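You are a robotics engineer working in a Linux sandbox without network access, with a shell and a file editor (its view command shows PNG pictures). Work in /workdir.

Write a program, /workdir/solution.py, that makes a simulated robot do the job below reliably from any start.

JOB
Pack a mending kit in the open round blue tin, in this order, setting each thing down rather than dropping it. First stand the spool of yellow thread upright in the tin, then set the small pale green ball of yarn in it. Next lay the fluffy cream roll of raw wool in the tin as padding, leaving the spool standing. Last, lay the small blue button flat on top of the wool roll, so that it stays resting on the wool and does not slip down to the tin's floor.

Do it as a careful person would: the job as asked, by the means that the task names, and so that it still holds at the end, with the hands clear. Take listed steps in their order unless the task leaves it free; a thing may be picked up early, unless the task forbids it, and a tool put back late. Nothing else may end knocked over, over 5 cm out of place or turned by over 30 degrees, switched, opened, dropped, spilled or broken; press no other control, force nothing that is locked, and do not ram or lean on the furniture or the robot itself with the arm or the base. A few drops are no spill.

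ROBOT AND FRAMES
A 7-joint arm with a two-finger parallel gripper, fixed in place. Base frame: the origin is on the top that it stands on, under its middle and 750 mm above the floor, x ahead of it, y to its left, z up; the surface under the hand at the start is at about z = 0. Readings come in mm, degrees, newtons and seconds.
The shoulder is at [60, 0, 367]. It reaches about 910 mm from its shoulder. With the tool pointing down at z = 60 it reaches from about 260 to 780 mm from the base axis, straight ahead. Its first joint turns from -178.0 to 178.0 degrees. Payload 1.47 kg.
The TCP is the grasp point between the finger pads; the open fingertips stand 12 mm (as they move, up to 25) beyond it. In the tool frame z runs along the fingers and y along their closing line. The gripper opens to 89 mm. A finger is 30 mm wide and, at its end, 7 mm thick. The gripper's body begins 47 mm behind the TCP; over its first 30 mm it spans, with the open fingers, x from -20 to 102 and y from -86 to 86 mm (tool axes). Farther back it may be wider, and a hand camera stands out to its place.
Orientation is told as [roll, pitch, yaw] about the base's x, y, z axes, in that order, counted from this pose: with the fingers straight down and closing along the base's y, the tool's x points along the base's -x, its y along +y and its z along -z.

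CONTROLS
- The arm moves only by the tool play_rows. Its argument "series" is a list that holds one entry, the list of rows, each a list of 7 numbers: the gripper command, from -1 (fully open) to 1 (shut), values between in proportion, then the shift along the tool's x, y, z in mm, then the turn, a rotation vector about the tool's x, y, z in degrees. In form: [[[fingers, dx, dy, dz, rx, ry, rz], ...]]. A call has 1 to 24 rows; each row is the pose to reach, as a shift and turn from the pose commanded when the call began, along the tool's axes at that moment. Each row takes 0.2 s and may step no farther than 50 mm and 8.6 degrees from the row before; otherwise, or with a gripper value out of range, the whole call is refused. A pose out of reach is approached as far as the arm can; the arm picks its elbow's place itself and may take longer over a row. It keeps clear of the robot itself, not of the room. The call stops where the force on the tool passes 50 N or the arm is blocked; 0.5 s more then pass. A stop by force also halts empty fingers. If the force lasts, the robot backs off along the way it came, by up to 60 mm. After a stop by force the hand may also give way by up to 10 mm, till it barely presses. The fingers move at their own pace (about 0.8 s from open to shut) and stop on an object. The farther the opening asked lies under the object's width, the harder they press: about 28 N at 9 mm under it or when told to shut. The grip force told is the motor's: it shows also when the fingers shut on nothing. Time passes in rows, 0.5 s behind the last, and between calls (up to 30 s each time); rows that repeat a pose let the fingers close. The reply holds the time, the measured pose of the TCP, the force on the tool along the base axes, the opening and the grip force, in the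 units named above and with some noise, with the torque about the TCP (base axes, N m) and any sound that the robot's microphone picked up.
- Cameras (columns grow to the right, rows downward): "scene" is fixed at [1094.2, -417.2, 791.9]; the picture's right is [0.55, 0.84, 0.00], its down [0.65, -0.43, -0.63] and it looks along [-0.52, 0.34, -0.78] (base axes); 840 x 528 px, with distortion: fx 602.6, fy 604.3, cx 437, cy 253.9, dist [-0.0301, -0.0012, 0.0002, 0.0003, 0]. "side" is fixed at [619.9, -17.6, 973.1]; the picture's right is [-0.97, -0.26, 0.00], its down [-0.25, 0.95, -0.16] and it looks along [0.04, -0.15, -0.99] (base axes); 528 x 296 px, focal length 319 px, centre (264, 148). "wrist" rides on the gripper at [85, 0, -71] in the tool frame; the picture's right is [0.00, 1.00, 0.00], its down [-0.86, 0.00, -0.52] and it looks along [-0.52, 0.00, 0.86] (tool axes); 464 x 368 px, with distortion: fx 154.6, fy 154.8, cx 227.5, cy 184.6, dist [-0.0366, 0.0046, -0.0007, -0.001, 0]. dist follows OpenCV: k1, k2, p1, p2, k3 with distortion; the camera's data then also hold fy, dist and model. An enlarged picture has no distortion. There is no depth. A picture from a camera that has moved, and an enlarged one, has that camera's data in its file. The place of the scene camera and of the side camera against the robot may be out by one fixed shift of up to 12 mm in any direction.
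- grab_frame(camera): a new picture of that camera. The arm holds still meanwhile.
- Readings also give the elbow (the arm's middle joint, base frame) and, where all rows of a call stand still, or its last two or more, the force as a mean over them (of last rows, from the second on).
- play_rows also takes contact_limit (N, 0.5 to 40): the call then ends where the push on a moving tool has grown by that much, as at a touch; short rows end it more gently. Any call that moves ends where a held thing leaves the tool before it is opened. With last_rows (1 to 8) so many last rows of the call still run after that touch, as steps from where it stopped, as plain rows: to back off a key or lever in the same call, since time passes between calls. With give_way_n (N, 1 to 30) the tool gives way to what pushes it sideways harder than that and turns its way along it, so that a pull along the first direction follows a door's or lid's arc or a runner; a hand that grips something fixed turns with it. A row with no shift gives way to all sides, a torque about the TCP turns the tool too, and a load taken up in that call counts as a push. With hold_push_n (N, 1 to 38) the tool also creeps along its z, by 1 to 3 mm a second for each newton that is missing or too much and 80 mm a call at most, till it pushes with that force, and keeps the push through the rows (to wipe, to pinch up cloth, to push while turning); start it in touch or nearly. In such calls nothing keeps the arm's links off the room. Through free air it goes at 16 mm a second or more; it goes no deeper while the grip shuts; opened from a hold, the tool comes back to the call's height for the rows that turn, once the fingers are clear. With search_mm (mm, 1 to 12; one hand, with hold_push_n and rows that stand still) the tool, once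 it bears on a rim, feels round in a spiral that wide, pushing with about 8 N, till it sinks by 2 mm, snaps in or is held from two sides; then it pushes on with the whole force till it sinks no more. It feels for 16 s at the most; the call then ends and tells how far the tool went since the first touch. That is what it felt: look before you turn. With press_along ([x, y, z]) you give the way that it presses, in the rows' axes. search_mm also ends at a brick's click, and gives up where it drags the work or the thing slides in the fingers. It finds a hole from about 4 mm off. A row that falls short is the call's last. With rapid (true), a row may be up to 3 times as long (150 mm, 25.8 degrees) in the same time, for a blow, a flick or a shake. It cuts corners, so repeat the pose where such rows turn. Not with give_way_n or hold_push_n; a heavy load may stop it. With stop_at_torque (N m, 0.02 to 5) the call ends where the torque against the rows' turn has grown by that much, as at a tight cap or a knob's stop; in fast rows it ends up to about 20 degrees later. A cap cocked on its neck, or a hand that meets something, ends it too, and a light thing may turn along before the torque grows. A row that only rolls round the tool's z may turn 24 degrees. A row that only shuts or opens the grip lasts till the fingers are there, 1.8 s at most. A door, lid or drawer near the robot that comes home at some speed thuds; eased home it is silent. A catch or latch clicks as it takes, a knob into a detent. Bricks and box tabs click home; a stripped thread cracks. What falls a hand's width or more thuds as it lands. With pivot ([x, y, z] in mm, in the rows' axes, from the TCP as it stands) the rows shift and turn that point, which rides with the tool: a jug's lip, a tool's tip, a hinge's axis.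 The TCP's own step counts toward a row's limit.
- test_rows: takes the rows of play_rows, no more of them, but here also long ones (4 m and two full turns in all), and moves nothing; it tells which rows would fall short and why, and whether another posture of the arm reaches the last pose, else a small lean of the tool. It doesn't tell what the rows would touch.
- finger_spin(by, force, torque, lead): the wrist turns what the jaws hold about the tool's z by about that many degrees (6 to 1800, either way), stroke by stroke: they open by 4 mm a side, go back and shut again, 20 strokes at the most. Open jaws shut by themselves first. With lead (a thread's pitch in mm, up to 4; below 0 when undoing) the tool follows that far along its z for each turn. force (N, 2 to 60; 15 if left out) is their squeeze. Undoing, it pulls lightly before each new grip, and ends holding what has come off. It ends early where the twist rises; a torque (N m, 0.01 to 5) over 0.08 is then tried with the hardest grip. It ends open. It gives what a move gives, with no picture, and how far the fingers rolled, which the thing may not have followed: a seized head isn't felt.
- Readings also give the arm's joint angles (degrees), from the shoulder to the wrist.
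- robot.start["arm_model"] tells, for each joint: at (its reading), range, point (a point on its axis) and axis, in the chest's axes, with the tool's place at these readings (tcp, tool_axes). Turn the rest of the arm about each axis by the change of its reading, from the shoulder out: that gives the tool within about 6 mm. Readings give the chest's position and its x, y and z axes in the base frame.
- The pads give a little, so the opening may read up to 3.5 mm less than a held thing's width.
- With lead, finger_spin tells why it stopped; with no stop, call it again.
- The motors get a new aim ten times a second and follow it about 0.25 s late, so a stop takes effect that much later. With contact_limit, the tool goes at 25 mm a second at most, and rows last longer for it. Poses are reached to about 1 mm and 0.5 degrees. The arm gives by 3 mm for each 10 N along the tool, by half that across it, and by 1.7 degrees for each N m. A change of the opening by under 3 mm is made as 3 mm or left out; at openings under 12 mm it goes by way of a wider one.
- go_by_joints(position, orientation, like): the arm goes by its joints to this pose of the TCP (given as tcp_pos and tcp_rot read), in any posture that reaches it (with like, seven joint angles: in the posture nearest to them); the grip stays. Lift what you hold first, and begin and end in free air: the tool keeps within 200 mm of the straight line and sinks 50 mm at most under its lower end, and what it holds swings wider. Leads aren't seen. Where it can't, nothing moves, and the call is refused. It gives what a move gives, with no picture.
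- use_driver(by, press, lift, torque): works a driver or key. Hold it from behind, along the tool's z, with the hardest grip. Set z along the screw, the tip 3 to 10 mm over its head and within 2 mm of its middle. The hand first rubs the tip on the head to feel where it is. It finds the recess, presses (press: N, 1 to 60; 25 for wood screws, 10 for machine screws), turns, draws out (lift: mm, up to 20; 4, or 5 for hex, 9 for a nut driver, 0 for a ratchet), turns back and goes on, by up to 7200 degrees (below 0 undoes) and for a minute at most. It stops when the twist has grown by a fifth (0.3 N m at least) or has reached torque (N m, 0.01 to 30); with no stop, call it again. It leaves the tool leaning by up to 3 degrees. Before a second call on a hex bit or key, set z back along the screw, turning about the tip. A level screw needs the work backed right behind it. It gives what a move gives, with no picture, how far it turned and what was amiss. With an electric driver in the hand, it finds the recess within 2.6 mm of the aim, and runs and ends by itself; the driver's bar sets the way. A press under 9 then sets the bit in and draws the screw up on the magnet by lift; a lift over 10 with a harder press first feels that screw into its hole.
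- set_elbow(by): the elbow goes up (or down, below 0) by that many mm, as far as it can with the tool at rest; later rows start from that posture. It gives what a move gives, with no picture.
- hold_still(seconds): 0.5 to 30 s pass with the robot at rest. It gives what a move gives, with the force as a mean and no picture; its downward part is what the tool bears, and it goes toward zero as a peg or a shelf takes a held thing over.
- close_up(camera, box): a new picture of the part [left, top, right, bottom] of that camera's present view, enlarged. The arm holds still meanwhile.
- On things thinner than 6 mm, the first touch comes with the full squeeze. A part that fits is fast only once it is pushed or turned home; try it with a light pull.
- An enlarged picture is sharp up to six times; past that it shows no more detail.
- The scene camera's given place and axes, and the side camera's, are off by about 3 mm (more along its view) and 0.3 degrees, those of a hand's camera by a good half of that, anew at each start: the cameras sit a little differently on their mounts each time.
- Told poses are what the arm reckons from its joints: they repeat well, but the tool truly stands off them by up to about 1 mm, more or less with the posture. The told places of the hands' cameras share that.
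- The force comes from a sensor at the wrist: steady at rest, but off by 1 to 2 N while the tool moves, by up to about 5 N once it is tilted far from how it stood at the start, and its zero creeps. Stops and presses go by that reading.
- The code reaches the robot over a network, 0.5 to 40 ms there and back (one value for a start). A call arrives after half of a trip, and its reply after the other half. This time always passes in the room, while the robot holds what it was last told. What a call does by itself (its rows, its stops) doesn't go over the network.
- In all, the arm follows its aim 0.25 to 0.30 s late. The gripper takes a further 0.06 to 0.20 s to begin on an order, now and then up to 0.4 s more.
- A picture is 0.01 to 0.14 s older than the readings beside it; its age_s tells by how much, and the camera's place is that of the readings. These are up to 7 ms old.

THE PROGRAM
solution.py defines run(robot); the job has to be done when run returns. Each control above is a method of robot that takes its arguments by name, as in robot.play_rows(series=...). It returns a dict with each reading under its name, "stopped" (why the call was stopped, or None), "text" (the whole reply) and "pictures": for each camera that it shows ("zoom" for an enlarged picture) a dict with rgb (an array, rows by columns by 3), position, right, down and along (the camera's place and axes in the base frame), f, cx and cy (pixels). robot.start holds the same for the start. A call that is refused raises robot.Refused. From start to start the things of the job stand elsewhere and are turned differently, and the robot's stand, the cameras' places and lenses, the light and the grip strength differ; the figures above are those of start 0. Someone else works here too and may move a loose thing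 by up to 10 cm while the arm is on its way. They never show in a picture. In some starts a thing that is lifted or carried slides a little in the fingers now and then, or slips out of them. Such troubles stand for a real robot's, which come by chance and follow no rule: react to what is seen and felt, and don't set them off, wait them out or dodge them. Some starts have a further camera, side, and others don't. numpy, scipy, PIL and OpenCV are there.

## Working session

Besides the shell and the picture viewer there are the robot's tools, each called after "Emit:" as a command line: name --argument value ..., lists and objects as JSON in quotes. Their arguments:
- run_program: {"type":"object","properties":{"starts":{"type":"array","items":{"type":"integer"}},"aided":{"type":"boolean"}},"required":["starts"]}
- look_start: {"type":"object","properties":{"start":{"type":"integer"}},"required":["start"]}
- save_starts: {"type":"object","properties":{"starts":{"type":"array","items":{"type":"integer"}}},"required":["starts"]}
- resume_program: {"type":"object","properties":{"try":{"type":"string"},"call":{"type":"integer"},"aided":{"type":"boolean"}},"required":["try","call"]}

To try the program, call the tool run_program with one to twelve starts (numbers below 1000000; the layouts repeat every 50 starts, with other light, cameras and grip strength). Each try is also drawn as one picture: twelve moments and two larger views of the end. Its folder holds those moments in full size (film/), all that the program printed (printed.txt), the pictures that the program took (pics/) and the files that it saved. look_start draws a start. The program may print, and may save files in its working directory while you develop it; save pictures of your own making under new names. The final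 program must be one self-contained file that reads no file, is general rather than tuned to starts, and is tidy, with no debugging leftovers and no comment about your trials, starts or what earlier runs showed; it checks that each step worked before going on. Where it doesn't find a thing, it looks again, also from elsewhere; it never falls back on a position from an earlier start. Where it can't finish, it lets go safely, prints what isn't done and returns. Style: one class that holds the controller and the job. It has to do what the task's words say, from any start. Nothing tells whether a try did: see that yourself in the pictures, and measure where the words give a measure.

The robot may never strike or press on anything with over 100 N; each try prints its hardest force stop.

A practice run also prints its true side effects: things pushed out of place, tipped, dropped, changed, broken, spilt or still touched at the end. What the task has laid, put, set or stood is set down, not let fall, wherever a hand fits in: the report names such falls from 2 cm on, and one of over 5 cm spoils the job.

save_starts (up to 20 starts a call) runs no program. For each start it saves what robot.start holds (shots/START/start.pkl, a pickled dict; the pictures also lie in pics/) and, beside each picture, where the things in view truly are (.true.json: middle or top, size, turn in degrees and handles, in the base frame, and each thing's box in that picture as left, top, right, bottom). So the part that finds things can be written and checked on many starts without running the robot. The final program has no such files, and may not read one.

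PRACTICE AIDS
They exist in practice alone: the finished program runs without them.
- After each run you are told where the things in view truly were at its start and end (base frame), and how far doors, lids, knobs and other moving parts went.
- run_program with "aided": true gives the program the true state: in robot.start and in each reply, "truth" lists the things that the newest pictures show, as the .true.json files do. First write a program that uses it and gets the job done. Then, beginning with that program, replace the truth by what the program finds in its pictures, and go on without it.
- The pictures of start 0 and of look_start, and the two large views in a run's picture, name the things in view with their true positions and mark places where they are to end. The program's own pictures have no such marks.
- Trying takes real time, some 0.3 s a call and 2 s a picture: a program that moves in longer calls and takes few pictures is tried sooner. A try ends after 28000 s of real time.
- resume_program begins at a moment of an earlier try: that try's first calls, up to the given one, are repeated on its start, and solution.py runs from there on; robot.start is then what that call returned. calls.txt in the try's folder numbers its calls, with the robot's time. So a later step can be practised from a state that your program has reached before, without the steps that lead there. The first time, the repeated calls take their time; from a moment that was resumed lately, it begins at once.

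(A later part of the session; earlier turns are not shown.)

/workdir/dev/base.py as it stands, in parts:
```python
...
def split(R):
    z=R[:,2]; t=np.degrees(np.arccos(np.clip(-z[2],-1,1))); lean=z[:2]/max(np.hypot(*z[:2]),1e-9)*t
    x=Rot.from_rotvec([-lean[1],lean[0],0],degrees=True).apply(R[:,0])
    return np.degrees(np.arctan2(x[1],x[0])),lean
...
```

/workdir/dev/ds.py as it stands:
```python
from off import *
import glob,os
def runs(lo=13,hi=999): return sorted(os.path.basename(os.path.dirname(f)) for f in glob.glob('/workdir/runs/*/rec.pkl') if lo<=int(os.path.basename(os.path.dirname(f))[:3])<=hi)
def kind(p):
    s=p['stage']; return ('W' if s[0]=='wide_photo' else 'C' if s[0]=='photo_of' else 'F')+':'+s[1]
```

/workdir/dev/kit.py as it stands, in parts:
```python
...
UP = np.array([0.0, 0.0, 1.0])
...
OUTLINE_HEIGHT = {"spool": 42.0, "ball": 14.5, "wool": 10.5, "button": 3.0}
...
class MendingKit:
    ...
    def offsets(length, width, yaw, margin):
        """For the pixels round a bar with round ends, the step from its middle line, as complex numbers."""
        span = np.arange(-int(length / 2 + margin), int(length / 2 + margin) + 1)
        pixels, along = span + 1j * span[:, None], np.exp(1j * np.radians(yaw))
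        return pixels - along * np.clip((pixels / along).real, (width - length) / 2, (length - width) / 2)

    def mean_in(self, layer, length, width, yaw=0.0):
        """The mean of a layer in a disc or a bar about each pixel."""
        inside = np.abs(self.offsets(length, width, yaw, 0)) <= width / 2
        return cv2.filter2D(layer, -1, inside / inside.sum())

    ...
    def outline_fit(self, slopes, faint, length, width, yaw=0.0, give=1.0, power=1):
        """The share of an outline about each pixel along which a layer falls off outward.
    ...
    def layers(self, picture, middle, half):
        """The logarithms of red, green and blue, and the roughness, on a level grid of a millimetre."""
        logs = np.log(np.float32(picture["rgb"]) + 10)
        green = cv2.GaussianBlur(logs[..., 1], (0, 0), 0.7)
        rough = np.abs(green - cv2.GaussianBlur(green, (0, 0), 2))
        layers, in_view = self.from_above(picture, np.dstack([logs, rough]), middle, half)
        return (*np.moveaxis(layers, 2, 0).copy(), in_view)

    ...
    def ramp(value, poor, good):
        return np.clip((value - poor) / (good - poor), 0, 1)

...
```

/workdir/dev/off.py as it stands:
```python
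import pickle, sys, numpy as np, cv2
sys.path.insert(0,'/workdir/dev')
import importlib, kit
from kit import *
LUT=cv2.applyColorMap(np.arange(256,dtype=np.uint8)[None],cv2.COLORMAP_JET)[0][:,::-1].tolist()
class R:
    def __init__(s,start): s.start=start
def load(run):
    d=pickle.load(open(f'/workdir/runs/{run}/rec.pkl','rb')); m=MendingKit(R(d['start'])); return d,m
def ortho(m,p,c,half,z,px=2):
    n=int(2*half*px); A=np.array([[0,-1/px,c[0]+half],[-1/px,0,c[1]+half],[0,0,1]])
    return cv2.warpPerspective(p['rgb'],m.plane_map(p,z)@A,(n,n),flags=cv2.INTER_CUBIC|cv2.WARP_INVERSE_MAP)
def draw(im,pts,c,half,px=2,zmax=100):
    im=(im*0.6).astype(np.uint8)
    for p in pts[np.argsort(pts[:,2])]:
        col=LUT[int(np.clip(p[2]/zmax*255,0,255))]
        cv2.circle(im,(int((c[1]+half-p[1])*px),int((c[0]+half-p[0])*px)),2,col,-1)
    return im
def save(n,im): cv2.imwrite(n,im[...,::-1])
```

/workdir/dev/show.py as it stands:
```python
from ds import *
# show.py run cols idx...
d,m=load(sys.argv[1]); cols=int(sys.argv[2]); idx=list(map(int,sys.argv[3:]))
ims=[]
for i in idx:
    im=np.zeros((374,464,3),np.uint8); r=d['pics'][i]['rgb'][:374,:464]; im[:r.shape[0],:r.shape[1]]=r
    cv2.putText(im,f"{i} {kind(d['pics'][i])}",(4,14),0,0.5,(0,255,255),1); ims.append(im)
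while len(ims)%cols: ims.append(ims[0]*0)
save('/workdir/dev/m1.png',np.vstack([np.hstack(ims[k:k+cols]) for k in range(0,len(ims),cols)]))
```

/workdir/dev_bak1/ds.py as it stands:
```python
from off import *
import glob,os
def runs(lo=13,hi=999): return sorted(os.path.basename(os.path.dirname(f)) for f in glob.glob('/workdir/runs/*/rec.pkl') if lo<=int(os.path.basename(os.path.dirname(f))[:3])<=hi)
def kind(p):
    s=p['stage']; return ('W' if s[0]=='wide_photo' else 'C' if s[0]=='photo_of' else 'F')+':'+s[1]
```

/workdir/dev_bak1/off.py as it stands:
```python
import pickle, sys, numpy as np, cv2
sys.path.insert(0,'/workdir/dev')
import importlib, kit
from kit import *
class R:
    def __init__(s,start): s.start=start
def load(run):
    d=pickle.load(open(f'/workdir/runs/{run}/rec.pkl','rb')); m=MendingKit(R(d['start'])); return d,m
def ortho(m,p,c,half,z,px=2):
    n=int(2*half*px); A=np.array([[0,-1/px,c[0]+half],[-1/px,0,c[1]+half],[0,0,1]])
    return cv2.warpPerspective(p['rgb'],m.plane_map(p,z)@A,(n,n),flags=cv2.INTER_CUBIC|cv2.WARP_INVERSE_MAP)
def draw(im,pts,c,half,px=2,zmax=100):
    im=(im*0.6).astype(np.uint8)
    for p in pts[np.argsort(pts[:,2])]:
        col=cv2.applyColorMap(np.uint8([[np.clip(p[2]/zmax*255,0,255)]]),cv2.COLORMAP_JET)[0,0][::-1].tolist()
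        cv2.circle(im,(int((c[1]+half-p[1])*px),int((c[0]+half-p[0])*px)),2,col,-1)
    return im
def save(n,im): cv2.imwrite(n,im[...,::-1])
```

Emit:
run_program --starts '[497,547,597,647,237,308,231,204]' --aided true

```text
start 497: the program ran to its end; ended at 408 s after 225 calls; force stops 0; side effects: none; picture: runs/052_start497/film.png
truly, at the start (base frame, mm): thread spool middle [429.0, 483.0, 22.0], turned 66.0 degrees; bobbin tin middle [170.0, 430.0, 43.0], turned 0.0 degrees; small green yarn ball middle [22.0, 649.0, 14.0]; roll of raw wool middle [396.0, 168.0, 11.0], turned -112.0 degrees; button middle [317.0, 368.0, 2.0], turned -102.0 degrees; waxing sponge middle [220.0, 290.0, 14.0]; sanding block middle [70.0, 290.0, 15.0], turned 4.0 degrees; wide shed stick middle [135.0, 195.0, 4.0], turned 0.0 degrees; thread spool middle [340.0, 435.0, 22.0], turned 0.0 degrees; thread spool middle [340.0, 535.0, 22.0], turned 80.0 degrees; white skein middle [68.0, 597.0, 19.0]; thick straw skein middle [194.0, 633.0, 27.0]; small red skein middle [163.0, 639.0, 8.0]; grey and orange skein middle [284.0, 649.0, 17.0]; warp thread middle [-172.0, 425.0, 23.0]
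truly, at the end (base frame, mm): thread spool middle [123.0, 452.0, 26.0], turned 156.0 degrees; bobbin tin middle [170.0, 430.0, 43.0], turned 0.0 degrees; small green yarn ball middle [220.0, 407.0, 18.0]; roll of raw wool middle [185.0, 458.0, 15.0], turned -119.0 degrees; button middle [184.0, 460.0, 27.0], turned -58.0 degrees; waxing sponge middle [220.0, 290.0, 14.0]; thread spool middle [340.0, 435.0, 22.0], turned 0.0 degrees; wide shed stick middle [135.0, 195.0, 4.0], turned 0.0 degrees; sanding block middle [70.0, 290.0, 15.0], turned 4.0 degrees; thread spool middle [340.0, 535.0, 22.0], turned 80.0 degrees; licker-in roller middle [578.0, 336.0, 79.0], turned to 0.0 degrees (shut 0.0, open 360.0); drum carder crank middle [583.0, 440.0, 106.0], turned to 0.0 degrees (shut 0.0, open 360.0); thick straw skein middle [194.0, 633.0, 27.0]; grey and orange skein middle [284.0, 649.0, 17.0]; white skein middle [68.0, 597.0, 19.0]; small red skein middle [163.0, 639.0, 8.0]
truly, parts that move: licker-in roller turns from 0 (shut) to 360 (open) degrees: 0 at the start, 0 to 0 on the way, 0 at the end; drum carder crank turns from 0 (shut) to 360 (open) degrees: 0 at the start, 0 to 0 on the way, 0 at the end

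start 547: the program ran to its end; ended at 410 s after 209 calls; force stops 0; side effects: none; picture: runs/052_start547/film.png
truly, at the start (base frame, mm): thread spool middle [429.0, 483.0, 22.0], turned 66.0 degrees; bobbin tin middle [170.0, 430.0, 43.0], turned 0.0 degrees; small green yarn ball middle [22.0, 649.0, 14.0]; roll of raw wool middle [396.0, 168.0, 11.0], turned -112.0 degrees; button middle [317.0, 368.0, 2.0], turned -102.0 degrees; licker-in roller middle [578.0, 336.0, 79.0], turned to 0.0 degrees (shut 0.0, open 360.0); drum carder crank middle [583.0, 440.0, 106.0], turned to 0.0 degrees (shut 0.0, open 360.0); thread spool middle [340.0, 435.0, 22.0], turned 0.0 degrees; waxing sponge middle [220.0, 290.0, 14.0]; thread spool middle [340.0, 535.0, 22.0], turned 80.0 degrees; wide shed stick middle [135.0, 195.0, 4.0], turned 0.0 degrees; sanding block middle [70.0, 290.0, 15.0], turned 4.0 degrees
truly, at the end (base frame, mm): thread spool middle [112.0, 440.0, 26.0], turned -48.0 degrees; bobbin tin middle [170.0, 430.0, 43.0], turned 0.0 degrees; small green yarn ball middle [219.0, 409.0, 18.0]; roll of raw wool middle [174.0, 457.0, 15.0], turned -105.0 degrees; button middle [174.0, 460.0, 27.0], turned -43.0 degrees; waxing sponge middle [220.0, 290.0, 14.0]; thread spool middle [340.0, 435.0, 22.0], turned 0.0 degrees; wide shed stick middle [135.0, 195.0, 4.0], turned 0.0 degrees; sanding block middle [70.0, 290.0, 15.0], turned 4.0 degrees; thread spool middle [340.0, 535.0, 22.0], turned 80.0 degrees; licker-in roller middle [578.0, 336.0, 79.0], turned to 0.0 degrees (shut 0.0, open 360.0); drum carder crank middle [583.0, 440.0, 106.0], turned to 0.0 degrees (shut 0.0, open 360.0); thick straw skein middle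 [194.0, 633.0, 27.0]; grey and orange skein middle [284.0, 649.0, 17.0]; white skein middle [68.0, 597.0, 19.0]; small red skein middle [163.0, 639.0, 8.0]
truly, parts that move: licker-in roller turns from 0 (shut) to 360 (open) degrees: 0 at the start, 0 to 0 on the way, 0 at the end; drum carder crank turns from 0 (shut) to 360 (open) degrees: 0 at the start, 0 to 0 on the way, 0 at the end

start 597: the program ran to its end; ended at 366 s after 194 calls; force stops 0; side effects: none; picture: runs/052_start597/film.png
truly, at the start (base frame, mm): thread spool middle [429.0, 483.0, 22.0], turned 66.0 degrees; bobbin tin middle [170.0, 430.0, 43.0], turned 0.0 degrees; small green yarn ball middle [22.0, 649.0, 14.0]; roll of raw wool middle [396.0, 168.0, 11.0], turned -112.0 degrees; button middle [317.0, 368.0, 2.0], turned -102.0 degrees; white skein middle [68.0, 597.0, 19.0]; warp thread middle [-172.0, 425.0, 23.0]; warp thread middle [-177.0, 426.0, 23.0]; warp thread middle [-183.0, 428.0, 23.0]; warp thread middle [-187.0, 429.0, 23.0]; warp thread middle [-193.0, 430.0, 23.0]; warp thread middle [-198.0, 432.0, 23.0]; warp thread middle [-204.0, 433.0, 23.0]; warp thread middle [-208.0, 434.0, 23.0]; sanding block middle [70.0, 290.0, 15.0], turned 4.0 degrees; warp thread middle [-214.0, 436.0, 23.0]
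truly, at the end (base frame, mm): thread spool middle [113.0, 440.0, 26.0], turned -49.0 degrees; bobbin tin middle [170.0, 430.0, 43.0], turned 0.0 degrees; small green yarn ball middle [219.0, 407.0, 18.0]; roll of raw wool middle [173.0, 458.0, 15.0], turned -104.0 degrees; button middle [173.0, 461.0, 27.0], turned -41.0 degrees; waxing sponge middle [220.0, 290.0, 14.0]; thread spool middle [340.0, 435.0, 22.0], turned 0.0 degrees; wide shed stick middle [135.0, 195.0, 4.0], turned 0.0 degrees; sanding block middle [70.0, 290.0, 15.0], turned 4.0 degrees; thread spool middle [340.0, 535.0, 22.0], turned 80.0 degrees; licker-in roller middle [578.0, 336.0, 79.0], turned to 0.0 degrees (shut 0.0, open 360.0); drum carder crank middle [583.0, 440.0, 106.0], turned to 0.0 degrees (shut 0.0, open 360.0); thick straw skein middle [194.0, 633.0, 27.0]; grey and orange skein middle [284.0, 649.0, 17.0]; white skein middle [68.0, 597.0, 19.0]; small red skein middle [163.0, 639.0, 8.0]
truly, parts that move: licker-in roller turns from 0 (shut) to 360 (open) degrees: 0 at the start, 0 to 0 on the way, 0 at the end; drum carder crank turns from 0 (shut) to 360 (open) degrees: 0 at the start, 0 to 0 on the way, 0 at the end

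start 647: the program ran to its end; ended at 418 s after 224 calls; force stops 0; side effects: none; picture: runs/052_start647/film.png
truly, at the start (base frame, mm): thread spool middle [429.0, 483.0, 22.0], turned 66.0 degrees; bobbin tin middle [170.0, 430.0, 43.0], turned 0.0 degrees; small green yarn ball middle [22.0, 649.0, 14.0]; roll of raw wool middle [396.0, 168.0, 11.0], turned -112.0 degrees; button middle [317.0, 368.0, 2.0], turned -102.0 degrees; sanding block middle [70.0, 290.0, 15.0], turned 4.0 degrees; waxing sponge middle [220.0, 290.0, 14.0]; wide shed stick middle [135.0, 195.0, 4.0], turned 0.0 degrees; warp thread middle [-172.0, 425.0, 23.0]; warp thread middle [-177.0, 426.0, 23.0]; white skein middle [68.0, 597.0, 19.0]; warp thread middle [-183.0, 428.0, 23.0]; warp thread middle [-187.0, 429.0, 23.0]; warp thread middle [-193.0, 430.0, 23.0]; warp thread middle [-198.0, 432.0, 23.0]; warp thread middle [-204.0, 433.0, 23.0]
truly, at the end (base frame, mm): thread spool middle [113.0, 441.0, 26.0], turned -49.0 degrees; bobbin tin middle [170.0, 430.0, 43.0], turned 0.0 degrees; small green yarn ball middle [222.0, 409.0, 18.0]; roll of raw wool middle [176.0, 458.0, 15.0], turned -104.0 degrees; button middle [176.0, 460.0, 27.0], turned -65.0 degrees; waxing sponge middle [220.0, 290.0, 14.0]; thread spool middle [340.0, 435.0, 22.0], turned 0.0 degrees; wide shed stick middle [135.0, 195.0, 4.0], turned 0.0 degrees; sanding block middle [70.0, 290.0, 15.0], turned 4.0 degrees; thread spool middle [340.0, 535.0, 22.0], turned 80.0 degrees; licker-in roller middle [578.0, 336.0, 79.0], turned to 0.0 degrees (shut 0.0, open 360.0); drum carder crank middle [583.0, 440.0, 106.0], turned to 0.0 degrees (shut 0.0, open 360.0); thick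 straw skein middle [194.0, 633.0, 27.0]; grey and orange skein middle [284.0, 649.0, 17.0]; white skein middle [68.0, 597.0, 19.0]
truly, parts that move: licker-in roller turns from 0 (shut) to 360 (open) degrees: 0 at the start, 0 to 0 on the way, 0 at the end; drum carder crank turns from 0 (shut) to 360 (open) degrees: 0 at the start, 0 to 0 on the way, 0 at the end

start 237: the program ran to its end; ended at 347 s after 190 calls; force stops 0; side effects: none; picture: runs/052_start237/film.png
truly, at the start (base frame, mm): thread spool middle [713.0, 474.0, 22.0], turned 12.0 degrees; bobbin tin middle [470.0, 430.0, 43.0], turned 0.0 degrees; small green yarn ball middle [322.0, 649.0, 14.0]; roll of raw wool middle [694.0, 168.0, 11.0], turned 62.0 degrees; button middle [597.0, 458.0, 2.0], turned -16.0 degrees; wide shed stick middle [435.0, 195.0, 4.0], turned 0.0 degrees; waxing sponge middle [520.0, 290.0, 14.0]; sanding block middle [370.0, 290.0, 15.0], turned 4.0 degrees
truly, at the end (base frame, mm): thread spool middle [426.0, 466.0, 26.0], turned 128.0 degrees; bobbin tin middle [470.0, 430.0, 43.0], turned 0.0 degrees; small green yarn ball middle [504.0, 388.0, 18.0]; roll of raw wool middle [497.0, 445.0, 15.0], turned 46.0 degrees; button middle [496.0, 442.0, 27.0], turned 25.0 degrees; sanding block middle [370.0, 290.0, 15.0], turned 4.0 degrees; wide shed stick middle [435.0, 195.0, 4.0], turned 0.0 degrees; waxing sponge middle [520.0, 290.0, 14.0]; warp thread middle [128.0, 425.0, 23.0]; warp thread middle [123.0, 426.0, 23.0]; warp thread middle [117.0, 428.0, 23.0]; warp thread middle [113.0, 429.0, 23.0]; warp thread middle [107.0, 430.0, 23.0]; warp thread middle [102.0, 432.0, 23.0]; white skein middle [368.0, 597.0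, 19.0]; warp thread middle [96.0, 433.0, 23.0]
truly, parts that move: licker-in roller turns from 0 (shut) to 360 (open) degrees: 0 at the start, 0 to 0 on the way, 0 at the end; drum carder crank turns from 0 (shut) to 360 (open) degrees: 0 at the start, 0 to 0 on the way, 0 at the end

start 308: the program ran to its end; ended at 377 s after 192 calls; force stops 0; side effects: none; picture: runs/052_start308/film.png
truly, at the start (base frame, mm): thread spool middle [657.0, 457.0, 22.0], turned 156.0 degrees; bobbin tin middle [420.0, 430.0, 43.0], turned 0.0 degrees; small green yarn ball middle [272.0, 649.0, 14.0]; roll of raw wool middle [654.0, 172.0, 11.0], turned -96.0 degrees; button middle [417.0, 251.0, 2.0], turned 54.0 degrees; waxing sponge middle [470.0, 290.0, 14.0]; wide shed stick middle [385.0, 195.0, 4.0], turned 0.0 degrees; sanding block middle [320.0, 290.0, 15.0], turned 4.0 degrees; thread spool middle [590.0, 435.0, 22.0], turned 0.0 degrees
truly, at the end (base frame, mm): thread spool middle [374.0, 463.0, 26.0], turned -142.0 degrees; bobbin tin middle [420.0, 430.0, 43.0], turned 0.0 degrees; small green yarn ball middle [459.0, 388.0, 18.0]; roll of raw wool middle [654.0, 172.0, 11.0], turned -96.0 degrees; button middle [417.0, 251.0, 2.0], turned 54.0 degrees; warp thread middle [78.0, 425.0, 23.0]; warp thread middle [73.0, 426.0, 23.0]; warp thread middle [67.0, 428.0, 23.0]; warp thread middle [63.0, 429.0, 23.0]; warp thread middle [57.0, 430.0, 23.0]; warp thread middle [52.0, 432.0, 23.0]; warp thread middle [46.0, 433.0, 23.0]; warp thread middle [42.0, 434.0, 23.0]; warp thread middle [36.0, 436.0, 23.0]; warp thread middle [31.0, 437.0, 23.0]; warp thread middle [25.0, 435.0, 23.0]
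truly, parts that move: licker-in roller turns from 0 (shut) to 360 (open) degrees: 0 at the start, 0 to 0 on the way, 0 at the end; drum carder crank turns from 0 (shut) to 360 (open) degrees: 0 at the start, 0 to 0 on the way, 0 at the end
Stopped: the ball was not found
Not done: set the green yarn ball in the tin
Not done: lay the wool roll in the tin
Not done: lay the blue button on the wool

start 231: the program ran to its end; ended at 116 s after 74 calls; force stops 0; side effects: none; picture: runs/052_start231/film.png
truly, at the start (base frame, mm): thread spool middle [762.0, 463.0, 22.0], turned 35.0 degrees; bobbin tin middle [520.0, 430.0, 43.0], turned 0.0 degrees; small green yarn ball middle [372.0, 649.0, 14.0]; roll of raw wool middle [764.0, 178.0, 11.0], turned -179.0 degrees; button middle [694.0, 396.0, 2.0], turned 3.0 degrees; wide shed stick middle [485.0, 195.0, 4.0], turned 0.0 degrees; sanding block middle [420.0, 290.0, 15.0], turned 4.0 degrees; waxing sponge middle [570.0, 290.0, 14.0]
truly, at the end (base frame, mm): thread spool middle [825.0, 437.0, 22.0], turned 36.0 degrees; bobbin tin middle [520.0, 430.0, 43.0], turned 0.0 degrees; small green yarn ball middle [372.0, 649.0, 14.0]; roll of raw wool middle [764.0, 178.0, 11.0], turned -179.0 degrees; button middle [694.0, 396.0, 2.0], turned 3.0 degrees; thread spool middle [690.0, 435.0, 22.0], turned 0.0 degrees; waxing sponge middle [570.0, 290.0, 14.0]; drum carder crank middle [933.0, 440.0, 106.0], turned to 0.0 degrees (shut 0.0, open 360.0); licker-in roller middle [928.0, 336.0, 79.0], turned to 0.0 degrees (shut 0.0, open 360.0); thread spool middle [690.0, 535.0, 22.0], turned 80.0 degrees; wide shed stick middle [485.0, 195.0, 4.0], turned 0.0 degrees; sanding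 block middle [420.0, 290.0, 15.0], turned 4.0 degrees
truly, parts that move: licker-in roller turns from 0 (shut) to 360 (open) degrees: 0 at the start, 0 to 0 on the way, 0 at the end; drum carder crank turns from 0 (shut) to 360 (open) degrees: 0 at the start, 0 to 0 on the way, 0 at the end
Stopped: the spool is out of reach
Not done: stand the yellow spool in the tin
Not done: set the green yarn ball in the tin
Not done: lay the wool roll in the tin
Not done: lay the blue button on the wool

start 204: the program ran to its end; ended at 354 s after 207 calls; force stops 0; side effects: none; picture: runs/052_start204/film.png
truly, at the start (base frame, mm): thread spool middle [752.0, 482.0, 22.0], turned 83.0 degrees; bobbin tin middle [520.0, 430.0, 43.0], turned 0.0 degrees; small green yarn ball middle [372.0, 649.0, 14.0]; roll of raw wool middle [750.0, 184.0, 11.0], turned 81.0 degrees; button middle [640.0, 274.0, 2.0], turned -133.0 degrees; sanding block middle [420.0, 290.0, 15.0], turned 4.0 degrees; wide shed stick middle [485.0, 195.0, 4.0], turned 0.0 degrees; waxing sponge middle [570.0, 290.0, 14.0]; thread spool middle [690.0, 435.0, 22.0], turned 0.0 degrees; warp thread middle [178.0, 425.0, 23.0]; warp thread middle [173.0, 426.0, 23.0]; white skein middle [418.0, 597.0, 19.0]; warp thread middle [167.0, 428.0, 23.0]; warp thread middle [163.0, 429.0, 23.0]; thread spool middle [690.0, 535.0, 22.0], turned 80.0 degrees; warp thread middle [157.0, 430.0, 23.0]
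truly, at the end (base frame, mm): thread spool middle [476.0, 469.0, 26.0], turned -179.0 degrees; bobbin tin middle [520.0, 430.0, 43.0], turned 0.0 degrees; small green yarn ball middle [550.0, 386.0, 18.0]; roll of raw wool middle [548.0, 444.0, 15.0], turned 43.0 degrees; button middle [547.0, 443.0, 27.0], turned -95.0 degrees; sanding block middle [420.0, 290.0, 15.0], turned 4.0 degrees; wide shed stick middle [485.0, 195.0, 4.0], turned 0.0 degrees; waxing sponge middle [570.0, 290.0, 14.0]; warp thread middle [178.0, 425.0, 23.0]; warp thread middle [173.0, 426.0, 23.0]; warp thread middle [167.0, 428.0, 23.0]; warp thread middle [163.0, 429.0, 23.0]; warp thread middle [157.0, 430.0, 23.0]; warp thread middle [152.0, 432.0, 23.0]; warp thread middle [146.0, 433.0, 23.0]; white skein middle [418.0, 597.0, 19.0]
truly, parts that move: licker-in roller turns from 0 (shut) to 360 (open) degrees: 0 at the start, 0 to 0 on the way, 0 at the end; drum carder crank turns from 0 (shut) to 360 (open) degrees: 0 at the start, 0 to 0 on the way, 0 at the end
```

```bash
cd /workdir && cut -c1-170 runs/052_start308/log.txt | head -60; echo; cut -c1-170 runs/052_start231/log.txt
```

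```text
0.0   tin pic None 450 [421.2 432.6   0. ] err [1.2 2.6]
0.0   tin pic None 450 [425.8 435.7   0. ] err [5.8 5.7]
7.3   tin pic 0 260 [419.4 430.1   0. ] err [-0.6  0.1]
12.2   tin pic 1 20 [421.7 426.1   0. ] err [ 1.7 -3.9]
21.1   tin pic 2 20 [421.9 432.2   0. ] err [1.9 2.2]
21.1   lens error [-2.   2.3]
21.1   spot spool pic 0 400 [653.4 457.6   0. ] 0 sure n 3 err [-3.6  0.6] cpu 0.8
26.9   spot spool pic 3 130 [659.  456.8   0. ] 0 sure n 3 err [ 2.  -0.2] cpu 0.1
26.9   spot spool pic 4 15 [658.9 456.4   0. ] 0 sure n 1 err [ 1.9 -0.6] cpu 0.0
35.8 way spool yaw-out 120 lean 33 gap 44 cost 5.4 total 6.1 least 13.4 spare 16 [653.8 458.5  42.2] lift 40 back 35 cpu 4.4 [3610, 1997]
53.0   spot spool pic 12 10 [653.4 460.    0. ] 0 sure n 1 err [-3.6  3. ] cpu 0.0
58.6 MOVED spool [657.0, 457.0, 22.0] [665.0, 398.0, 22.0] 0 tcp [653.7, 458.5, 82.9]
65.2 PICK spool False gap 0.0 ([665.0, 398.0, 22.0], 163.0, 0)
77.3   spot spool pic 13 130 [666.7 398.1   0. ] 0 sure n 3 err [1.7 0.1] cpu 0.2
77.3   spot spool pic 14 15 [666.7 397.7   0. ] 0 sure n 1 err [ 1.7 -0.3] cpu 0.0
79.0   spot spool pic 15 130 [666.6 397.7   0. ] 0 sure n 2 err [ 1.6 -0.3] cpu 0.1
79.0   spot spool pic 16 15 [666.7 397.2   0. ] 0 sure n 1 err [ 1.7 -0.8] cpu 0.0
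88.3 way spool yaw-out -128 lean 23 gap 44 cost 3.0 total 3.0 least 16.2 spare 44 [666.3 392.9  43.5] lift 40 back 0 cpu 5.4 [3312, 2171]
107.4   spot spool pic 24 10 [663.1 392.5   0. ] 0 sure n 1 err [-1.9 -5.5] cpu 0.0
117.4 MOVED spool [665.0, 398.0, 22.0] [668.0, 397.0, 22.0] 0 tcp [667.2, 393.0, 44.4]
118.6 PICK spool True gap 27.3 ([667.0, 397.0, 32.0], 164.0, 0)
118.6 way spool yaw-out -96 lean 23 gap 38 cost 0.2 total 0.2 least 8.4 spare 158 [377.6 459.9  47.5] lift 40 back 0 cpu 1.4 [3312, 2171]
127.4   tin pic 25 110 [422.6 427.2   0. ] err [ 2.6 -2.8]
138.0 touch 1.2
141.5 PUT spool True [374.2 462.7   4. ] ([374.0, 463.0, 26.0], -142.0, 0)
150.3   tin pic 26 130 [422.8 430.1   0. ] err [2.8 0.1]
150.3   spot spool pic 27 14 [376.3 462.1   4. ] 0 sure n 1 err [ 2.3 -0.9] cpu 0.0
150.3 INSPECT ['spool']
150.3   spot ball pic 0 400 NONE true [272. 649.   0.] cpu 2.6
154.6   spot ball pic 28 400 [658.5 193.2   0. ] -4  n 1 err [ 386.5 -455.8] cpu 2.5
159.6   spot ball pic 29 130 NONE true [272. 649.   0.] cpu 0.5
161.9   spot ball pic 30 130 NONE true [272. 649.   0.] cpu 0.6
164.4   spot ball pic 31 130 NONE true [272. 649.   0.] cpu 0.7
167.1   spot ball pic 32 130 NONE true [272. 649.   0.] cpu 0.7
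170.5   spot ball pic 33 400 NONE true [272. 649.   0.] cpu 3.0
175.7   spot ball pic 34 400 NONE true [272. 649.   0.] cpu 2.7
181.3   spot ball pic 35 400 NONE true [272. 649.   0.] cpu 4.4
189.2   spot ball pic 36 400 NONE true [272. 649.   0.] cpu 3.9
195.8   spot ball pic 37 400 NONE true [272. 649.   0.] cpu 2.9
201.5   spot ball pic 38 400 NONE true [272. 649.   0.] cpu 2.6
207.7   spot ball pic 39 400 NONE true [272. 649.   0.] cpu 2.6
212.9   spot ball pic 40 400 NONE true [272. 649.   0.] cpu 2.5
218.0   spot ball pic 41 400 [270.8 650.9   0. ] 74  n 1 err [-1.2  1.9] cpu 2.6
223.5   spot ball pic 42 130 NONE true [272. 649.   0.] cpu 0.5
225.7   spot ball pic 43 130 NONE true [272. 649.   0.] cpu 0.5
228.1   spot ball pic 44 130 [273. 651.   0.] 1 sure n 1 err [1. 2.] cpu 0.5
228.1   spot ball pic 45 15 [273.6 650.9   0. ] -1 sure n 1 err [1.6 1.9] cpu 0.1
237.5 way ball yaw-out 64 lean 32 gap 52 cost 2.4 total 4.6 least 5.4 spare 71 [277.8 646.8  32. ] lift 40 back 0 cpu 3.7 [6656, 54]
254.3   spot ball pic 53 10 [272.7 652.9   0. ] -1 sure n 1 err [0.7 3.9] cpu 0.1
262.2 PICK ball True gap 24.5 ([273.0, 651.0, 24.0], None, None)
262.2 way ball yaw-out -100 lean 32 gap 47 cost 1.0 total 1.0 least 9.5 spare 118 [454.3 392.4  36. ] lift 40 back 0 cpu 1.8 [6656, 54]
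276.4   tin pic 54 110 [421.4 427.6   0. ] err [ 1.4 -2.4]
286.6 touch 1.0
290.1 PUT ball True [457.6 387.6   4. ] ([459.0, 388.0, 18.0], None, None)
300.3   tin pic 55 130 [423.1 430.2   0. ] err [3.1 0.2]
300.3   spot spool pic 56 14 [376.5 462.2   4. ] 0 sure n 1 err [ 2.5 -0.8] cpu 0.0
300.3   spot ball pic 56 14 NONE true [459. 388.   4.] cpu 0.1
300.3   spot ball pic 56 90 NONE true [459. 388.   4.] cpu 0.5
300.3 INSPECT ['spool']
302.7   spot ball pic 57 130 NONE true [459. 388.   4.] cpu 0.7

0.0   tin pic None 450 [511.9 429.7   0. ] err [-8.1 -0.3]
0.0   tin pic None 450 [525.7 435.7   0. ] err [5.7 5.7]
7.2   tin pic 0 260 [520.9 427.7   0. ] err [ 0.9 -2.3]
12.1   tin pic 1 20 [523.1 428.8   0. ] err [ 3.1 -1.2]
33.9   tin pic 2 20 [516.9 431.2   0. ] err [-3.1  1.2]
33.9   lens error [1.9 2.7]
33.9   spot spool pic 0 400 [759.4 460.9   0. ] 0 sure n 3 err [-2.6 -2.1] cpu 1.2
40.3   spot spool pic 3 130 [762.3 463.9   0. ] 0 sure n 3 err [0.3 0.9] cpu 0.1
40.3   spot spool pic 4 15 [762.3 463.4   0. ] 0 sure n 1 err [0.3 0.4] cpu 0.0
49.1 way spool yaw-out -160 lean 48 gap 44 cost 12.0 total 12.6 least 15.3 spare 11 [754.6 453.1  43.2] lift 40 back 70 cpu 3.1 [3722, 2033]
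64.0   spot spool pic 12 10 [758.7 458.9   0. ] 0 sure n 1 err [-3.3 -4.1] cpu 0.0
72.6 MOVED spool [762.0, 463.0, 22.0] [825.0, 437.0, 22.0] 0 tcp [754.1, 453.5, 82.6]
79.2 PICK spool False gap 0.0 ([825.0, 437.0, 22.0], 36.0, 0)
92.1   spot spool pic 13 130 [824.7 437.3   0. ] 0 sure n 3 err [-0.3  0.3] cpu 0.2
92.1   spot spool pic 14 15 [824.3 436.9   0. ] 0 sure n 1 err [-0.7 -0.1] cpu 0.0
93.8   spot spool pic 15 130 [825.6 437.4   0. ] 0 sure n 1 err [0.6 0.4] cpu 0.2
93.8   spot spool pic 16 15 [825.5 437.1   0. ] 0 sure n 1 err [0.5 0.1] cpu 0.0
103.2 NO WAY
103.2 PICK spool False gap 43.5 ([825.0, 437.0, 22.0], 36.0, 0)
107.4   spot spool pic 24 130 [825.6 437.5   0. ] 0 sure n 1 err [0.6 0.5] cpu 0.1
107.4   spot spool pic 25 15 [825.4 437.    0. ] 0 sure n 1 err [0.4 0. ] cpu 0.0
116.3 NO WAY
```

```bash
cd /workdir/dev && OMP_NUM_THREADS=1 timeout 200 python3 show.py 052_start308 3 0 33 42 45 56 57
```

```text
(no output)
```

View /workdir/dev/m1.png

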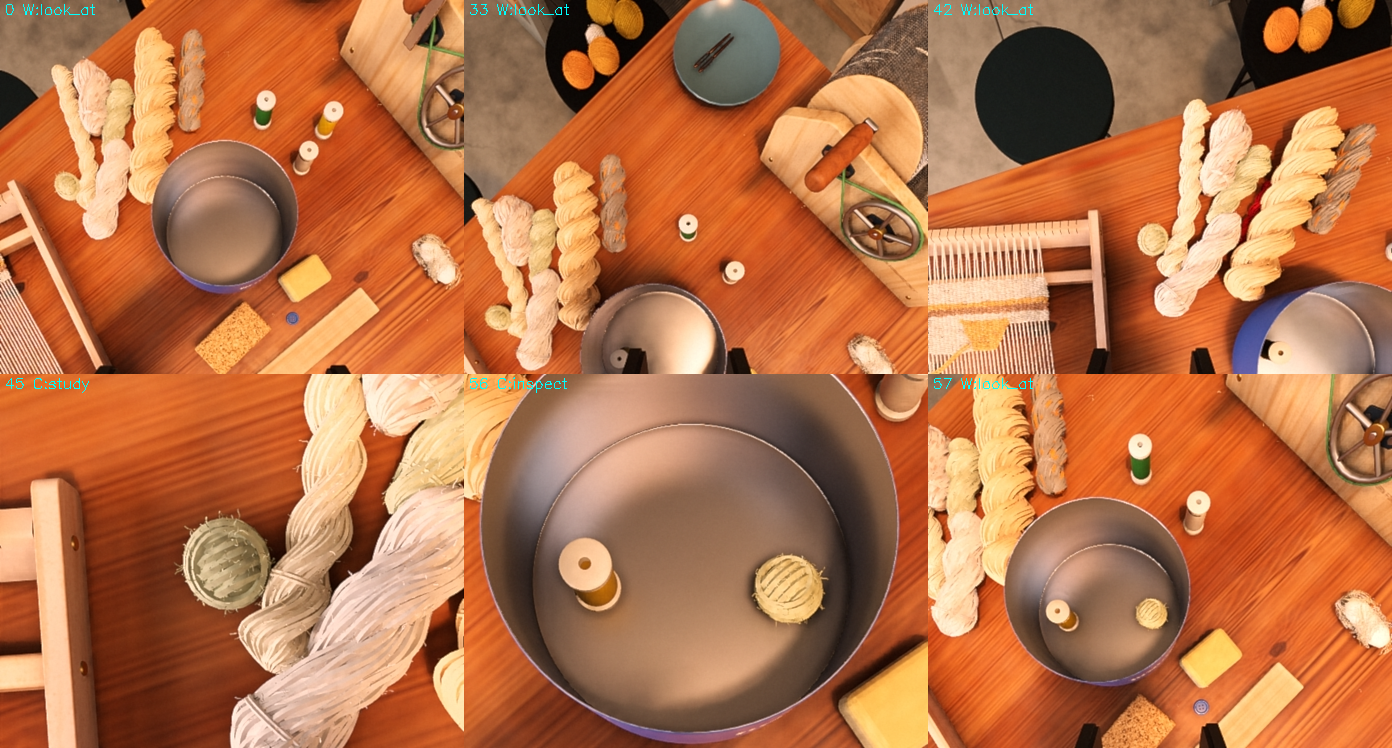

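```bash
cd /workdir/dev && cat > w7.py <<'E'
from ds import *
from multiprocessing import Pool
import re
cv2.setNumThreads(1)
def col(m,p,at,half,fn=np.median):
    r,g,b,_,iv=m.layers(p,at,half); k=iv&(np.abs(m.offsets(0,0,0,half))<=half)
    if k.sum()<20: return None
    return np.array([fn((r-g)[k]),fn((g-b)[k]),fn(g[k])])
def one(run):
    try: d,m=load(run)
    except Exception: return None
    log=open(f'/workdir/runs/{run}/log.txt').read()
    tins=re.findall(r'tin pic \S+ 20 \[\s*([-\d.]+)\s+([-\d.]+)',log)
    if not tins or kind(d['pics'][0])!='W:look_at': return None
    tin=np.r_[np.float64(tins).mean(0),0]; P=d['pics']; o=dict(run=run)
    o['tin']=col(m,P[0],tin+85*UP,85); o['tin3']=np.mean([col(m,P[k],tin+85*UP,85) for k in range(3)],0)
    L=np.log(np.float32(P[0]['rgb'])+10).reshape(-1,3); o['all']=np.median(np.c_[L[:,0]-L[:,1],L[:,1]-L[:,2],L[:,1]],0)
    B=L[L[:,1]>np.percentile(L[:,1],90)]; o['bright']=np.median(np.c_[B[:,0]-B[:,1],B[:,1]-B[:,2],B[:,1]],0)
    for c in d['calls']:
        if c[0]=='map' and c[1]!='spool' and c[1]+'_c' not in o:
            at=c[2]['at']+OUTLINE_HEIGHT[c[1]]*UP; h=9 if c[1]=='button' else 14
            o[c[1]+'_o']=col(m,P[0],at,h); o[c[1]+'_c']=col(m,P[c[3]+1],at,h)
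    for n in ('ball','wool','button'):
        put=re.findall(r'([\d.]+) PUT %s True \[\s*([-\d.]+)\s+([-\d.]+)\s+([-\d.]+)'%n,log)
        if len(put)==1:
            for p in P:
                if kind(p)=='C:inspect' and p.get('time',0)>float(put[0][0]):
                    o[n+'_t']=col(m,p,np.float64(put[0][1:])+OUTLINE_HEIGHT[n]*UP,8 if n=='button' else 13); break
    return o
if __name__=='__main__':
    R={r.split('start')[1]:r for r in runs(20)}
    with Pool(2) as P: res=[o for o in P.map(one,list(R.values()),1) if o]
    pickle.dump(res,open('w7.pkl','wb')); print(len(res))
E
OMP_NUM_THREADS=1 timeout 570 python3 w7.py && cat > w8.py <<'E'
import pickle,numpy as np
np.set_printoptions(precision=2,suppress=True)
D=pickle.load(open('w7.pkl','rb'))
for k in ('tin','tin3','all','bright'):
    a=np.array([o[k] for o in D]); print(k,'mean',a.mean(0),'std',a.std(0),'min',a.min(0),'max',a.max(0),'308',[o[k] for o in D if o['run'].endswith('308')])
for k in [n+s for n in ('ball','wool','button') for s in ('_o','_c','_t')]:
    E=[o for o in D if o.get(k) is not None]; a=np.array([o[k][:2] for o in E])
    print(k,len(E),'mean',a.mean(0),'std',a.std(0),'max',a.max(0),'min',a.min(0),[o[k][:2] for o in E if o['run'].endswith('308')])
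    for ref in ('tin','tin3','all','bright'):
        r=np.array([o[ref][:2] for o in E]); r-=r.mean(0); g=(r*(a-a.mean(0))).sum(0)/(r*r).sum(0); b=a-r
        print('      -',ref,'std',b.std(0),'max',b.max(0),'min',b.min(0),'gain',g)
E
python3 w8.py
```

```text
145
tin mean [0.15 0.13 4.6 ] std [0.05 0.05 0.27] min [0.01 0.01 4.05] max [0.28 0.28 5.17] 308 [array([0.28, 0.22, 4.82], dtype=float32)]
tin3 mean [0.14 0.12 4.7 ] std [0.05 0.05 0.27] min [-0.    0.01  4.06] max [0.26 0.25 5.2 ] 308 [array([0.26, 0.19, 4.94], dtype=float32)]
all mean [0.47 0.49 4.65] std [0.07 0.07 0.15] min [0.19 0.24 4.23] max [0.63 0.61 5.04] 308 [array([0.63, 0.6 , 4.72], dtype=float32)]
bright mean [0.06 0.14 5.43] std [0.04 0.05 0.09] min [-0.04  0.    5.16] max [0.19 0.28 5.58] 308 [array([0.19, 0.26, 5.38], dtype=float32)]
ball_o 127 mean [0.05 0.25] std [0.04 0.06] max [0.21 0.44] min [-0.06  0.03] [array([0.21, 0.4 ], dtype=float32)]
      - tin std [0.03 0.05] max [0.13 0.36] min [-0.05  0.09] gain [0.54 0.72]
      - tin3 std [0.04 0.05] max [0.12 0.36] min [-0.05  0.09] gain [0.53 0.7 ]
      - all std [0.06 0.08] max [0.28 0.57] min [-0.04  0.11] gain [0.24 0.22]
      - bright std [0.03 0.05] max [0.15 0.47] min [-0.01  0.17] gain [0.75 0.74]
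ball_c 127 mean [0.03 0.22] std [0.03 0.04] max [0.15 0.33] min [-0.09  0.09] [array([0.15, 0.32], dtype=float32)]
      - tin std [0.03 0.03] max [0.1 0.3] min [-0.05  0.14] gain [0.52 0.61]
      - tin3 std [0.03 0.03] max [0.1 0.3] min [-0.05  0.15] gain [0.52 0.61]
      - all std [0.06 0.06] max [0.27 0.42] min [-0.05  0.15] gain [0.28 0.32]
      - bright std [0.03 0.03] max [0.11 0.31] min [-0.02  0.14] gain [0.68 0.59]
ball_t 138 mean [0.05 0.29] std [0.04 0.06] max [0.2  0.41] min [-0.05  0.11] [array([0.2 , 0.41], dtype=float32)]
      - tin std [0.04 0.05] max [0.15 0.4 ] min [-0.05  0.13] gain [0.5  0.67]
      - tin3 std [0.04 0.05] max [0.13 0.39] min [-0.05  0.13] gain [0.49 0.66]
      - all std [0.06 0.07] max [0.27 0.52] min [-0.03  0.18] gain [0.28 0.38]
      - bright std [0.03 0.04] max [0.16 0.44] min [-0.01  0.21] gain [0.68 0.81]
wool_o 113 mean [0.06 0.12] std [0.04 0.04] max [0.15 0.26] min [-0.02  0.02] []
      - tin std [0.04 0.04] max [0.13 0.22] min [-0.04  0.02] gain [0.43 0.53]
      - tin3 std [0.04 0.04] max [0.13 0.21] min [-0.04  0.02] gain [0.43 0.52]
      - all std [0.03 0.04] max [0.16 0.19] min [-0.02  0.04] gain [0.57 0.67]
      - bright std [0.03 0.03] max [0.2  0.21] min [0.02 0.06] gain [0.65 0.7 ]
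wool_c 126 mean [0.06 0.12] std [0.03 0.04] max [0.14 0.24] min [-0.02  0.03] []
      - tin std [0.04 0.04] max [0.13 0.21] min [-0.03  0.02] gain [0.45 0.48]
      - tin3 std [0.04 0.04] max [0.13 0.21] min [-0.03  0.03] gain [0.46 0.49]
      - all std [0.06 0.06] max [0.29 0.32] min [-0.06  0.02] gain [0.28 0.31]
      - bright std [0.03 0.04] max [0.19 0.22] min [0.01 0.02] gain [0.66 0.56]
wool_t 137 mean [0.09 0.17] std [0.04 0.05] max [0.21 0.31] min [-0.01  0.03] []
      - tin std [0.04 0.04] max [0.17 0.27] min [-0.    0.09] gain [0.53 0.7 ]
      - tin3 std [0.03 0.04] max [0.16 0.26] min [-0.    0.09] gain [0.55 0.71]
      - all std [0.06 0.07] max [0.31 0.44] min [0.03 0.09] gain [0.27 0.22]
      - bright std [0.03 0.05] max [0.2  0.34] min [0.01 0.1 ] gain [0.66 0.5 ]
button_o 126 mean [-0.3  -0.51] std [0.21 0.18] max [0.27 0.18] min [-0.7  -0.77] []
      - tin std [0.21 0.17] max [0.26 0.16] min [-0.7  -0.72] gain [0.69 0.98]
      - tin3 std [0.21 0.18] max [0.26 0.17] min [-0.7  -0.73] gain [0.79 0.94]
      - all std [0.23 0.19] max [0.32 0.16] min [-0.73 -0.75] gain [-0.11  0.3 ]
      - bright std [0.21 0.18] max [0.28 0.19] min [-0.69 -0.77] gain [0.5  0.33]
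button_c 126 mean [-0.56 -0.6 ] std [0.13 0.09] max [ 0.01 -0.17] min [-0.82 -0.8 ] []
      - tin std [0.14 0.09] max [ 0.03 -0.15] min [-0.82 -0.76] gain [0.24 0.75]
      - tin3 std [0.14 0.09] max [ 0.03 -0.15] min [-0.83 -0.76] gain [0.27 0.66]
      - all std [0.14 0.11] max [ 0.02 -0.14] min [-0.79 -0.75] gain [0.22 0.11]
      - bright std [0.13 0.09] max [ 0.   -0.15] min [-0.79 -0.77] gain [0.71 0.43]
button_t 136 mean [-0.57 -0.63] std [0.08 0.07] max [-0.34 -0.45] min [-0.8  -0.78] []
      - tin std [0.09 0.06] max [-0.34 -0.45] min [-0.82 -0.76] gain [0.11 0.86]
      - tin3 std [0.09 0.06] max [-0.35 -0.46] min [-0.82 -0.76] gain [0.15 0.76]
      - all std [0.1  0.09] max [-0.27 -0.34] min [-0.73 -0.75] gain [0.22 0.2 ]
      - bright std [0.08 0.07] max [-0.34 -0.44] min [-0.74 -0.77] gain [0.59 0.53]
```

```bash
cd /workdir/dev && cat > w9.py <<'E'
from ds import *
from multiprocessing import Pool
import re
cv2.setNumThreads(1)
W={o['run']:o for o in pickle.load(open('w7.pkl','rb'))}
def ev(m,p,near,reach,t,cast):
    red,green,blue,_,iv=m.layers(p,near+14.5*UP,reach+55)
    greenness = 2 * green - 1.25 * red - 0.75 * blue
    ring = np.uint8(np.abs(np.abs(m.offsets(0, 0, 0, 31)) - 30) < 1)
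    greener = m.mean_in(greenness, 26, 26) - cv2.dilate(m.mean_in(greenness, 10, 10), ring)
    slopes = m.slopes(green + 4 * greenness, 1.3)
    off=m.offsets(0,0,0,reach+55)
    base=np.max([m.outline_fit(slopes, 0.04, l, 41, y, give=1.2) for l, y in ((41, 0), (47, 0), (47, 45), (47, 90), (47, 135))],0)*m.ramp(greener, -0.08, 0.05)*iv*(np.abs(off)<=reach)
    dist=np.abs(off)*0+999 if t is None else np.abs(off-complex(*(t-near)[:2]))
    rg,gb=red-green,green-blue; c=cast[:2]-[0.15,0.13]; r={}
    for k,v in dict(now=np.abs(gb)+2*np.abs(rg),shift=np.abs(gb)+2*np.abs(rg-0.08),tin=np.abs(gb-c[1])+2*np.abs(rg-c[0]),both=np.abs(gb-c[1])+2*np.abs(rg-c[0]-0.04),loose=np.abs(gb)+2*np.abs(rg)-0.2).items():
        s=base*m.ramp(m.mean_in(m.ramp(np.float32(v),1.0,0.7),36,36),0.6,0.94)
        r[k]=(float((s*(dist<12)).max()),float((s*(dist>30)).max()))
    return r
def one(run):
    d,m=load(run); log=open(f'/workdir/runs/{run}/log.txt').read(); P=d['pics']; out=[]
    tin=np.r_[np.float64(re.findall(r'tin pic \S+ 20 \[\s*([-\d.]+)\s+([-\d.]+)',log)).mean(0),0]; cast=W[run]['tin']
    maps=[c for c in d['calls'] if c[0]=='map' and c[1]=='ball']
    put=re.findall(r'([\d.]+) PUT ball True \[\s*([-\d.]+)\s+([-\d.]+)',log)
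    if len(maps)!=1 or len(put)!=1: return []
    t=maps[0][2]['at']; i=maps[0][3]
    out.append((run,'over',ev(m,P[0],tin,330,t,cast))); out.append((run,'mid',ev(m,P[i],t,130,t,cast))); out.append((run,'close',ev(m,P[i+1],t,70,t,cast)))
    for p in P:
        if kind(p)=='C:inspect' and 'time' in p:
            there=p['time']>float(put[0][0]); out.append((run,'tin' if there else 'absent',ev(m,p,tin+4*UP,90,np.r_[np.float64(put[0][1:]),4] if there else None,cast)))
    return out
if __name__=='__main__':
    with Pool(2) as P: res=sum(P.map(one,list(W),1),[])
    pickle.dump(res,open('w9.pkl','wb'))
    for k in ('over','mid','close','tin','absent'):
        for v in res[0][2]:
            a=np.array([r[v] for _,kk,r in res if kk==k])
            print('%-7s %-6s n %3d true'%(k,v,len(a)),np.percentile(a[:,0],[0,1,3,10,50]).round(2),'false',np.percentile(a[:,1],[50,90,97,100]).round(2),'beaten',(a[:,1]>a[:,0]).sum())
E
OMP_NUM_THREADS=1 timeout 578 python3 w9.py
```

```text
over    now    n 126 true [0.12 0.45 0.52 0.63 0.7 ] false [0.39 0.45 0.49 0.64] beaten 1
over    shift  n 126 true [0.45 0.47 0.52 0.65 0.7 ] false [0.4  0.49 0.54 0.66] beaten 2
over    tin    n 126 true [0.42 0.47 0.52 0.65 0.7 ] false [0.38 0.45 0.5  0.55] beaten 1
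over    both   n 126 true [0.45 0.47 0.52 0.65 0.7 ] false [0.4  0.47 0.55 0.62] beaten 1
over    loose  n 126 true [0.45 0.47 0.52 0.65 0.7 ] false [0.4  0.5  0.56 0.66] beaten 2
mid     now    n 126 true [0.63 0.68 0.73 0.76 0.8 ] false [0.3  0.33 0.35 0.36] beaten 0
mid     shift  n 126 true [0.63 0.68 0.73 0.76 0.8 ] false [0.3  0.33 0.35 0.42] beaten 0
mid     tin    n 126 true [0.63 0.68 0.73 0.76 0.8 ] false [0.3  0.33 0.35 0.42] beaten 0
mid     both   n 126 true [0.63 0.68 0.73 0.76 0.8 ] false [0.3  0.33 0.35 0.42] beaten 0
mid     loose  n 126 true [0.63 0.68 0.73 0.76 0.8 ] false [0.3  0.33 0.35 0.42] beaten 0
close   now    n 126 true [0.72 0.8  0.81 0.81 0.83] false [0.09 0.12 0.14 0.15] beaten 0
close   shift  n 126 true [0.72 0.8  0.81 0.82 0.83] false [0.1  0.13 0.15 0.16] beaten 0
close   tin    n 126 true [0.72 0.8  0.81 0.82 0.83] false [0.09 0.13 0.14 0.16] beaten 0
close   both   n 126 true [0.72 0.8  0.81 0.82 0.83] false [0.1  0.14 0.15 0.16] beaten 0
close   loose  n 126 true [0.72 0.8  0.81 0.82 0.83] false [0.1  0.14 0.15 0.17] beaten 0
tin     now    n 377 true [0.   0.67 0.72 0.76 0.82] false [0.29 0.34 0.37 0.4 ] beaten 1
tin     shift  n 377 true [0.54 0.73 0.75 0.78 0.82] false [0.32 0.37 0.39 0.43] beaten 0
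tin     tin    n 377 true [0.46 0.68 0.74 0.77 0.82] false [0.29 0.36 0.39 0.42] beaten 0
tin     both   n 377 true [0.67 0.74 0.75 0.78 0.82] false [0.3  0.37 0.4  0.43] beaten 0
tin     loose  n 377 true [0.66 0.73 0.75 0.78 0.82] false [0.32 0.38 0.4  0.44] beaten 0
absent  now    n 140 true [ 0.  0.  0. -0.  0.] false [0.28 0.34 0.37 0.39] beaten 140
absent  shift  n 140 true [ 0.  0.  0. -0.  0.] false [0.31 0.37 0.4  0.42] beaten 140
absent  tin    n 140 true [ 0.  0.  0. -0.  0.] false [0.27 0.35 0.39 0.43] beaten 140
absent  both   n 140 true [ 0.  0.  0. -0.  0.] false [0.29 0.37 0.4  0.44] beaten 140
absent  loose  n 140 true [ 0.  0.  0. -0.  0.] false [0.31 0.37 0.4  0.42] beaten 140
```

```bash
cd /workdir/dev && cat > w10.py <<'E'
from ds import *
import re
W={o['run']:o for o in pickle.load(open('w7.pkl','rb'))}
a=[];b=[]
for run in W:
    d,m=load(run); log=open(f'/workdir/runs/{run}/log.txt').read()
    tin=np.r_[np.float64(re.findall(r'tin pic \S+ 20 \[\s*([-\d.]+)\s+([-\d.]+)',log)).mean(0),0]
    c=np.median(m.layers(d['pics'][0],tin+85*UP,60)[:3],axis=(1,2)); a.append([c[0]-c[1],c[1]-c[2]]); b.append(W[run]['tin'][:2])
a=np.array(a);b=np.array(b); print(a.mean(0),a.std(0),a.min(0),a.max(0),(a-b).mean(0),(a-b).std(0),np.abs(a-b).max(0))
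res=pickle.load(open('w9.pkl','rb'))
print(sorted([(round(r['both'][1],2),round(r['now'][1],2),run) for run,k,r in res if k=='over'])[-8:])
E
OMP_NUM_THREADS=1 timeout 500 python3 w10.py
```

```text
[0.14344333 0.14087582] [0.04730313 0.04654718] [0.00897789 0.01842594] [0.28587818 0.27453566] [-0.00173743  0.01354425] [0.00695887 0.01353766] [0.02145624 0.05213189]
[(0.49, 0.49, '043_start166'), (0.5, 0.39, '023_start89'), (0.53, 0.4, '050_start47'), (0.55, 0.47, '050_start147'), (0.55, 0.64, '051_start297'), (0.59, 0.29, '051_start347'), (0.59, 0.6, '050_start97'), (0.62, 0.29, '051_start197')]
```

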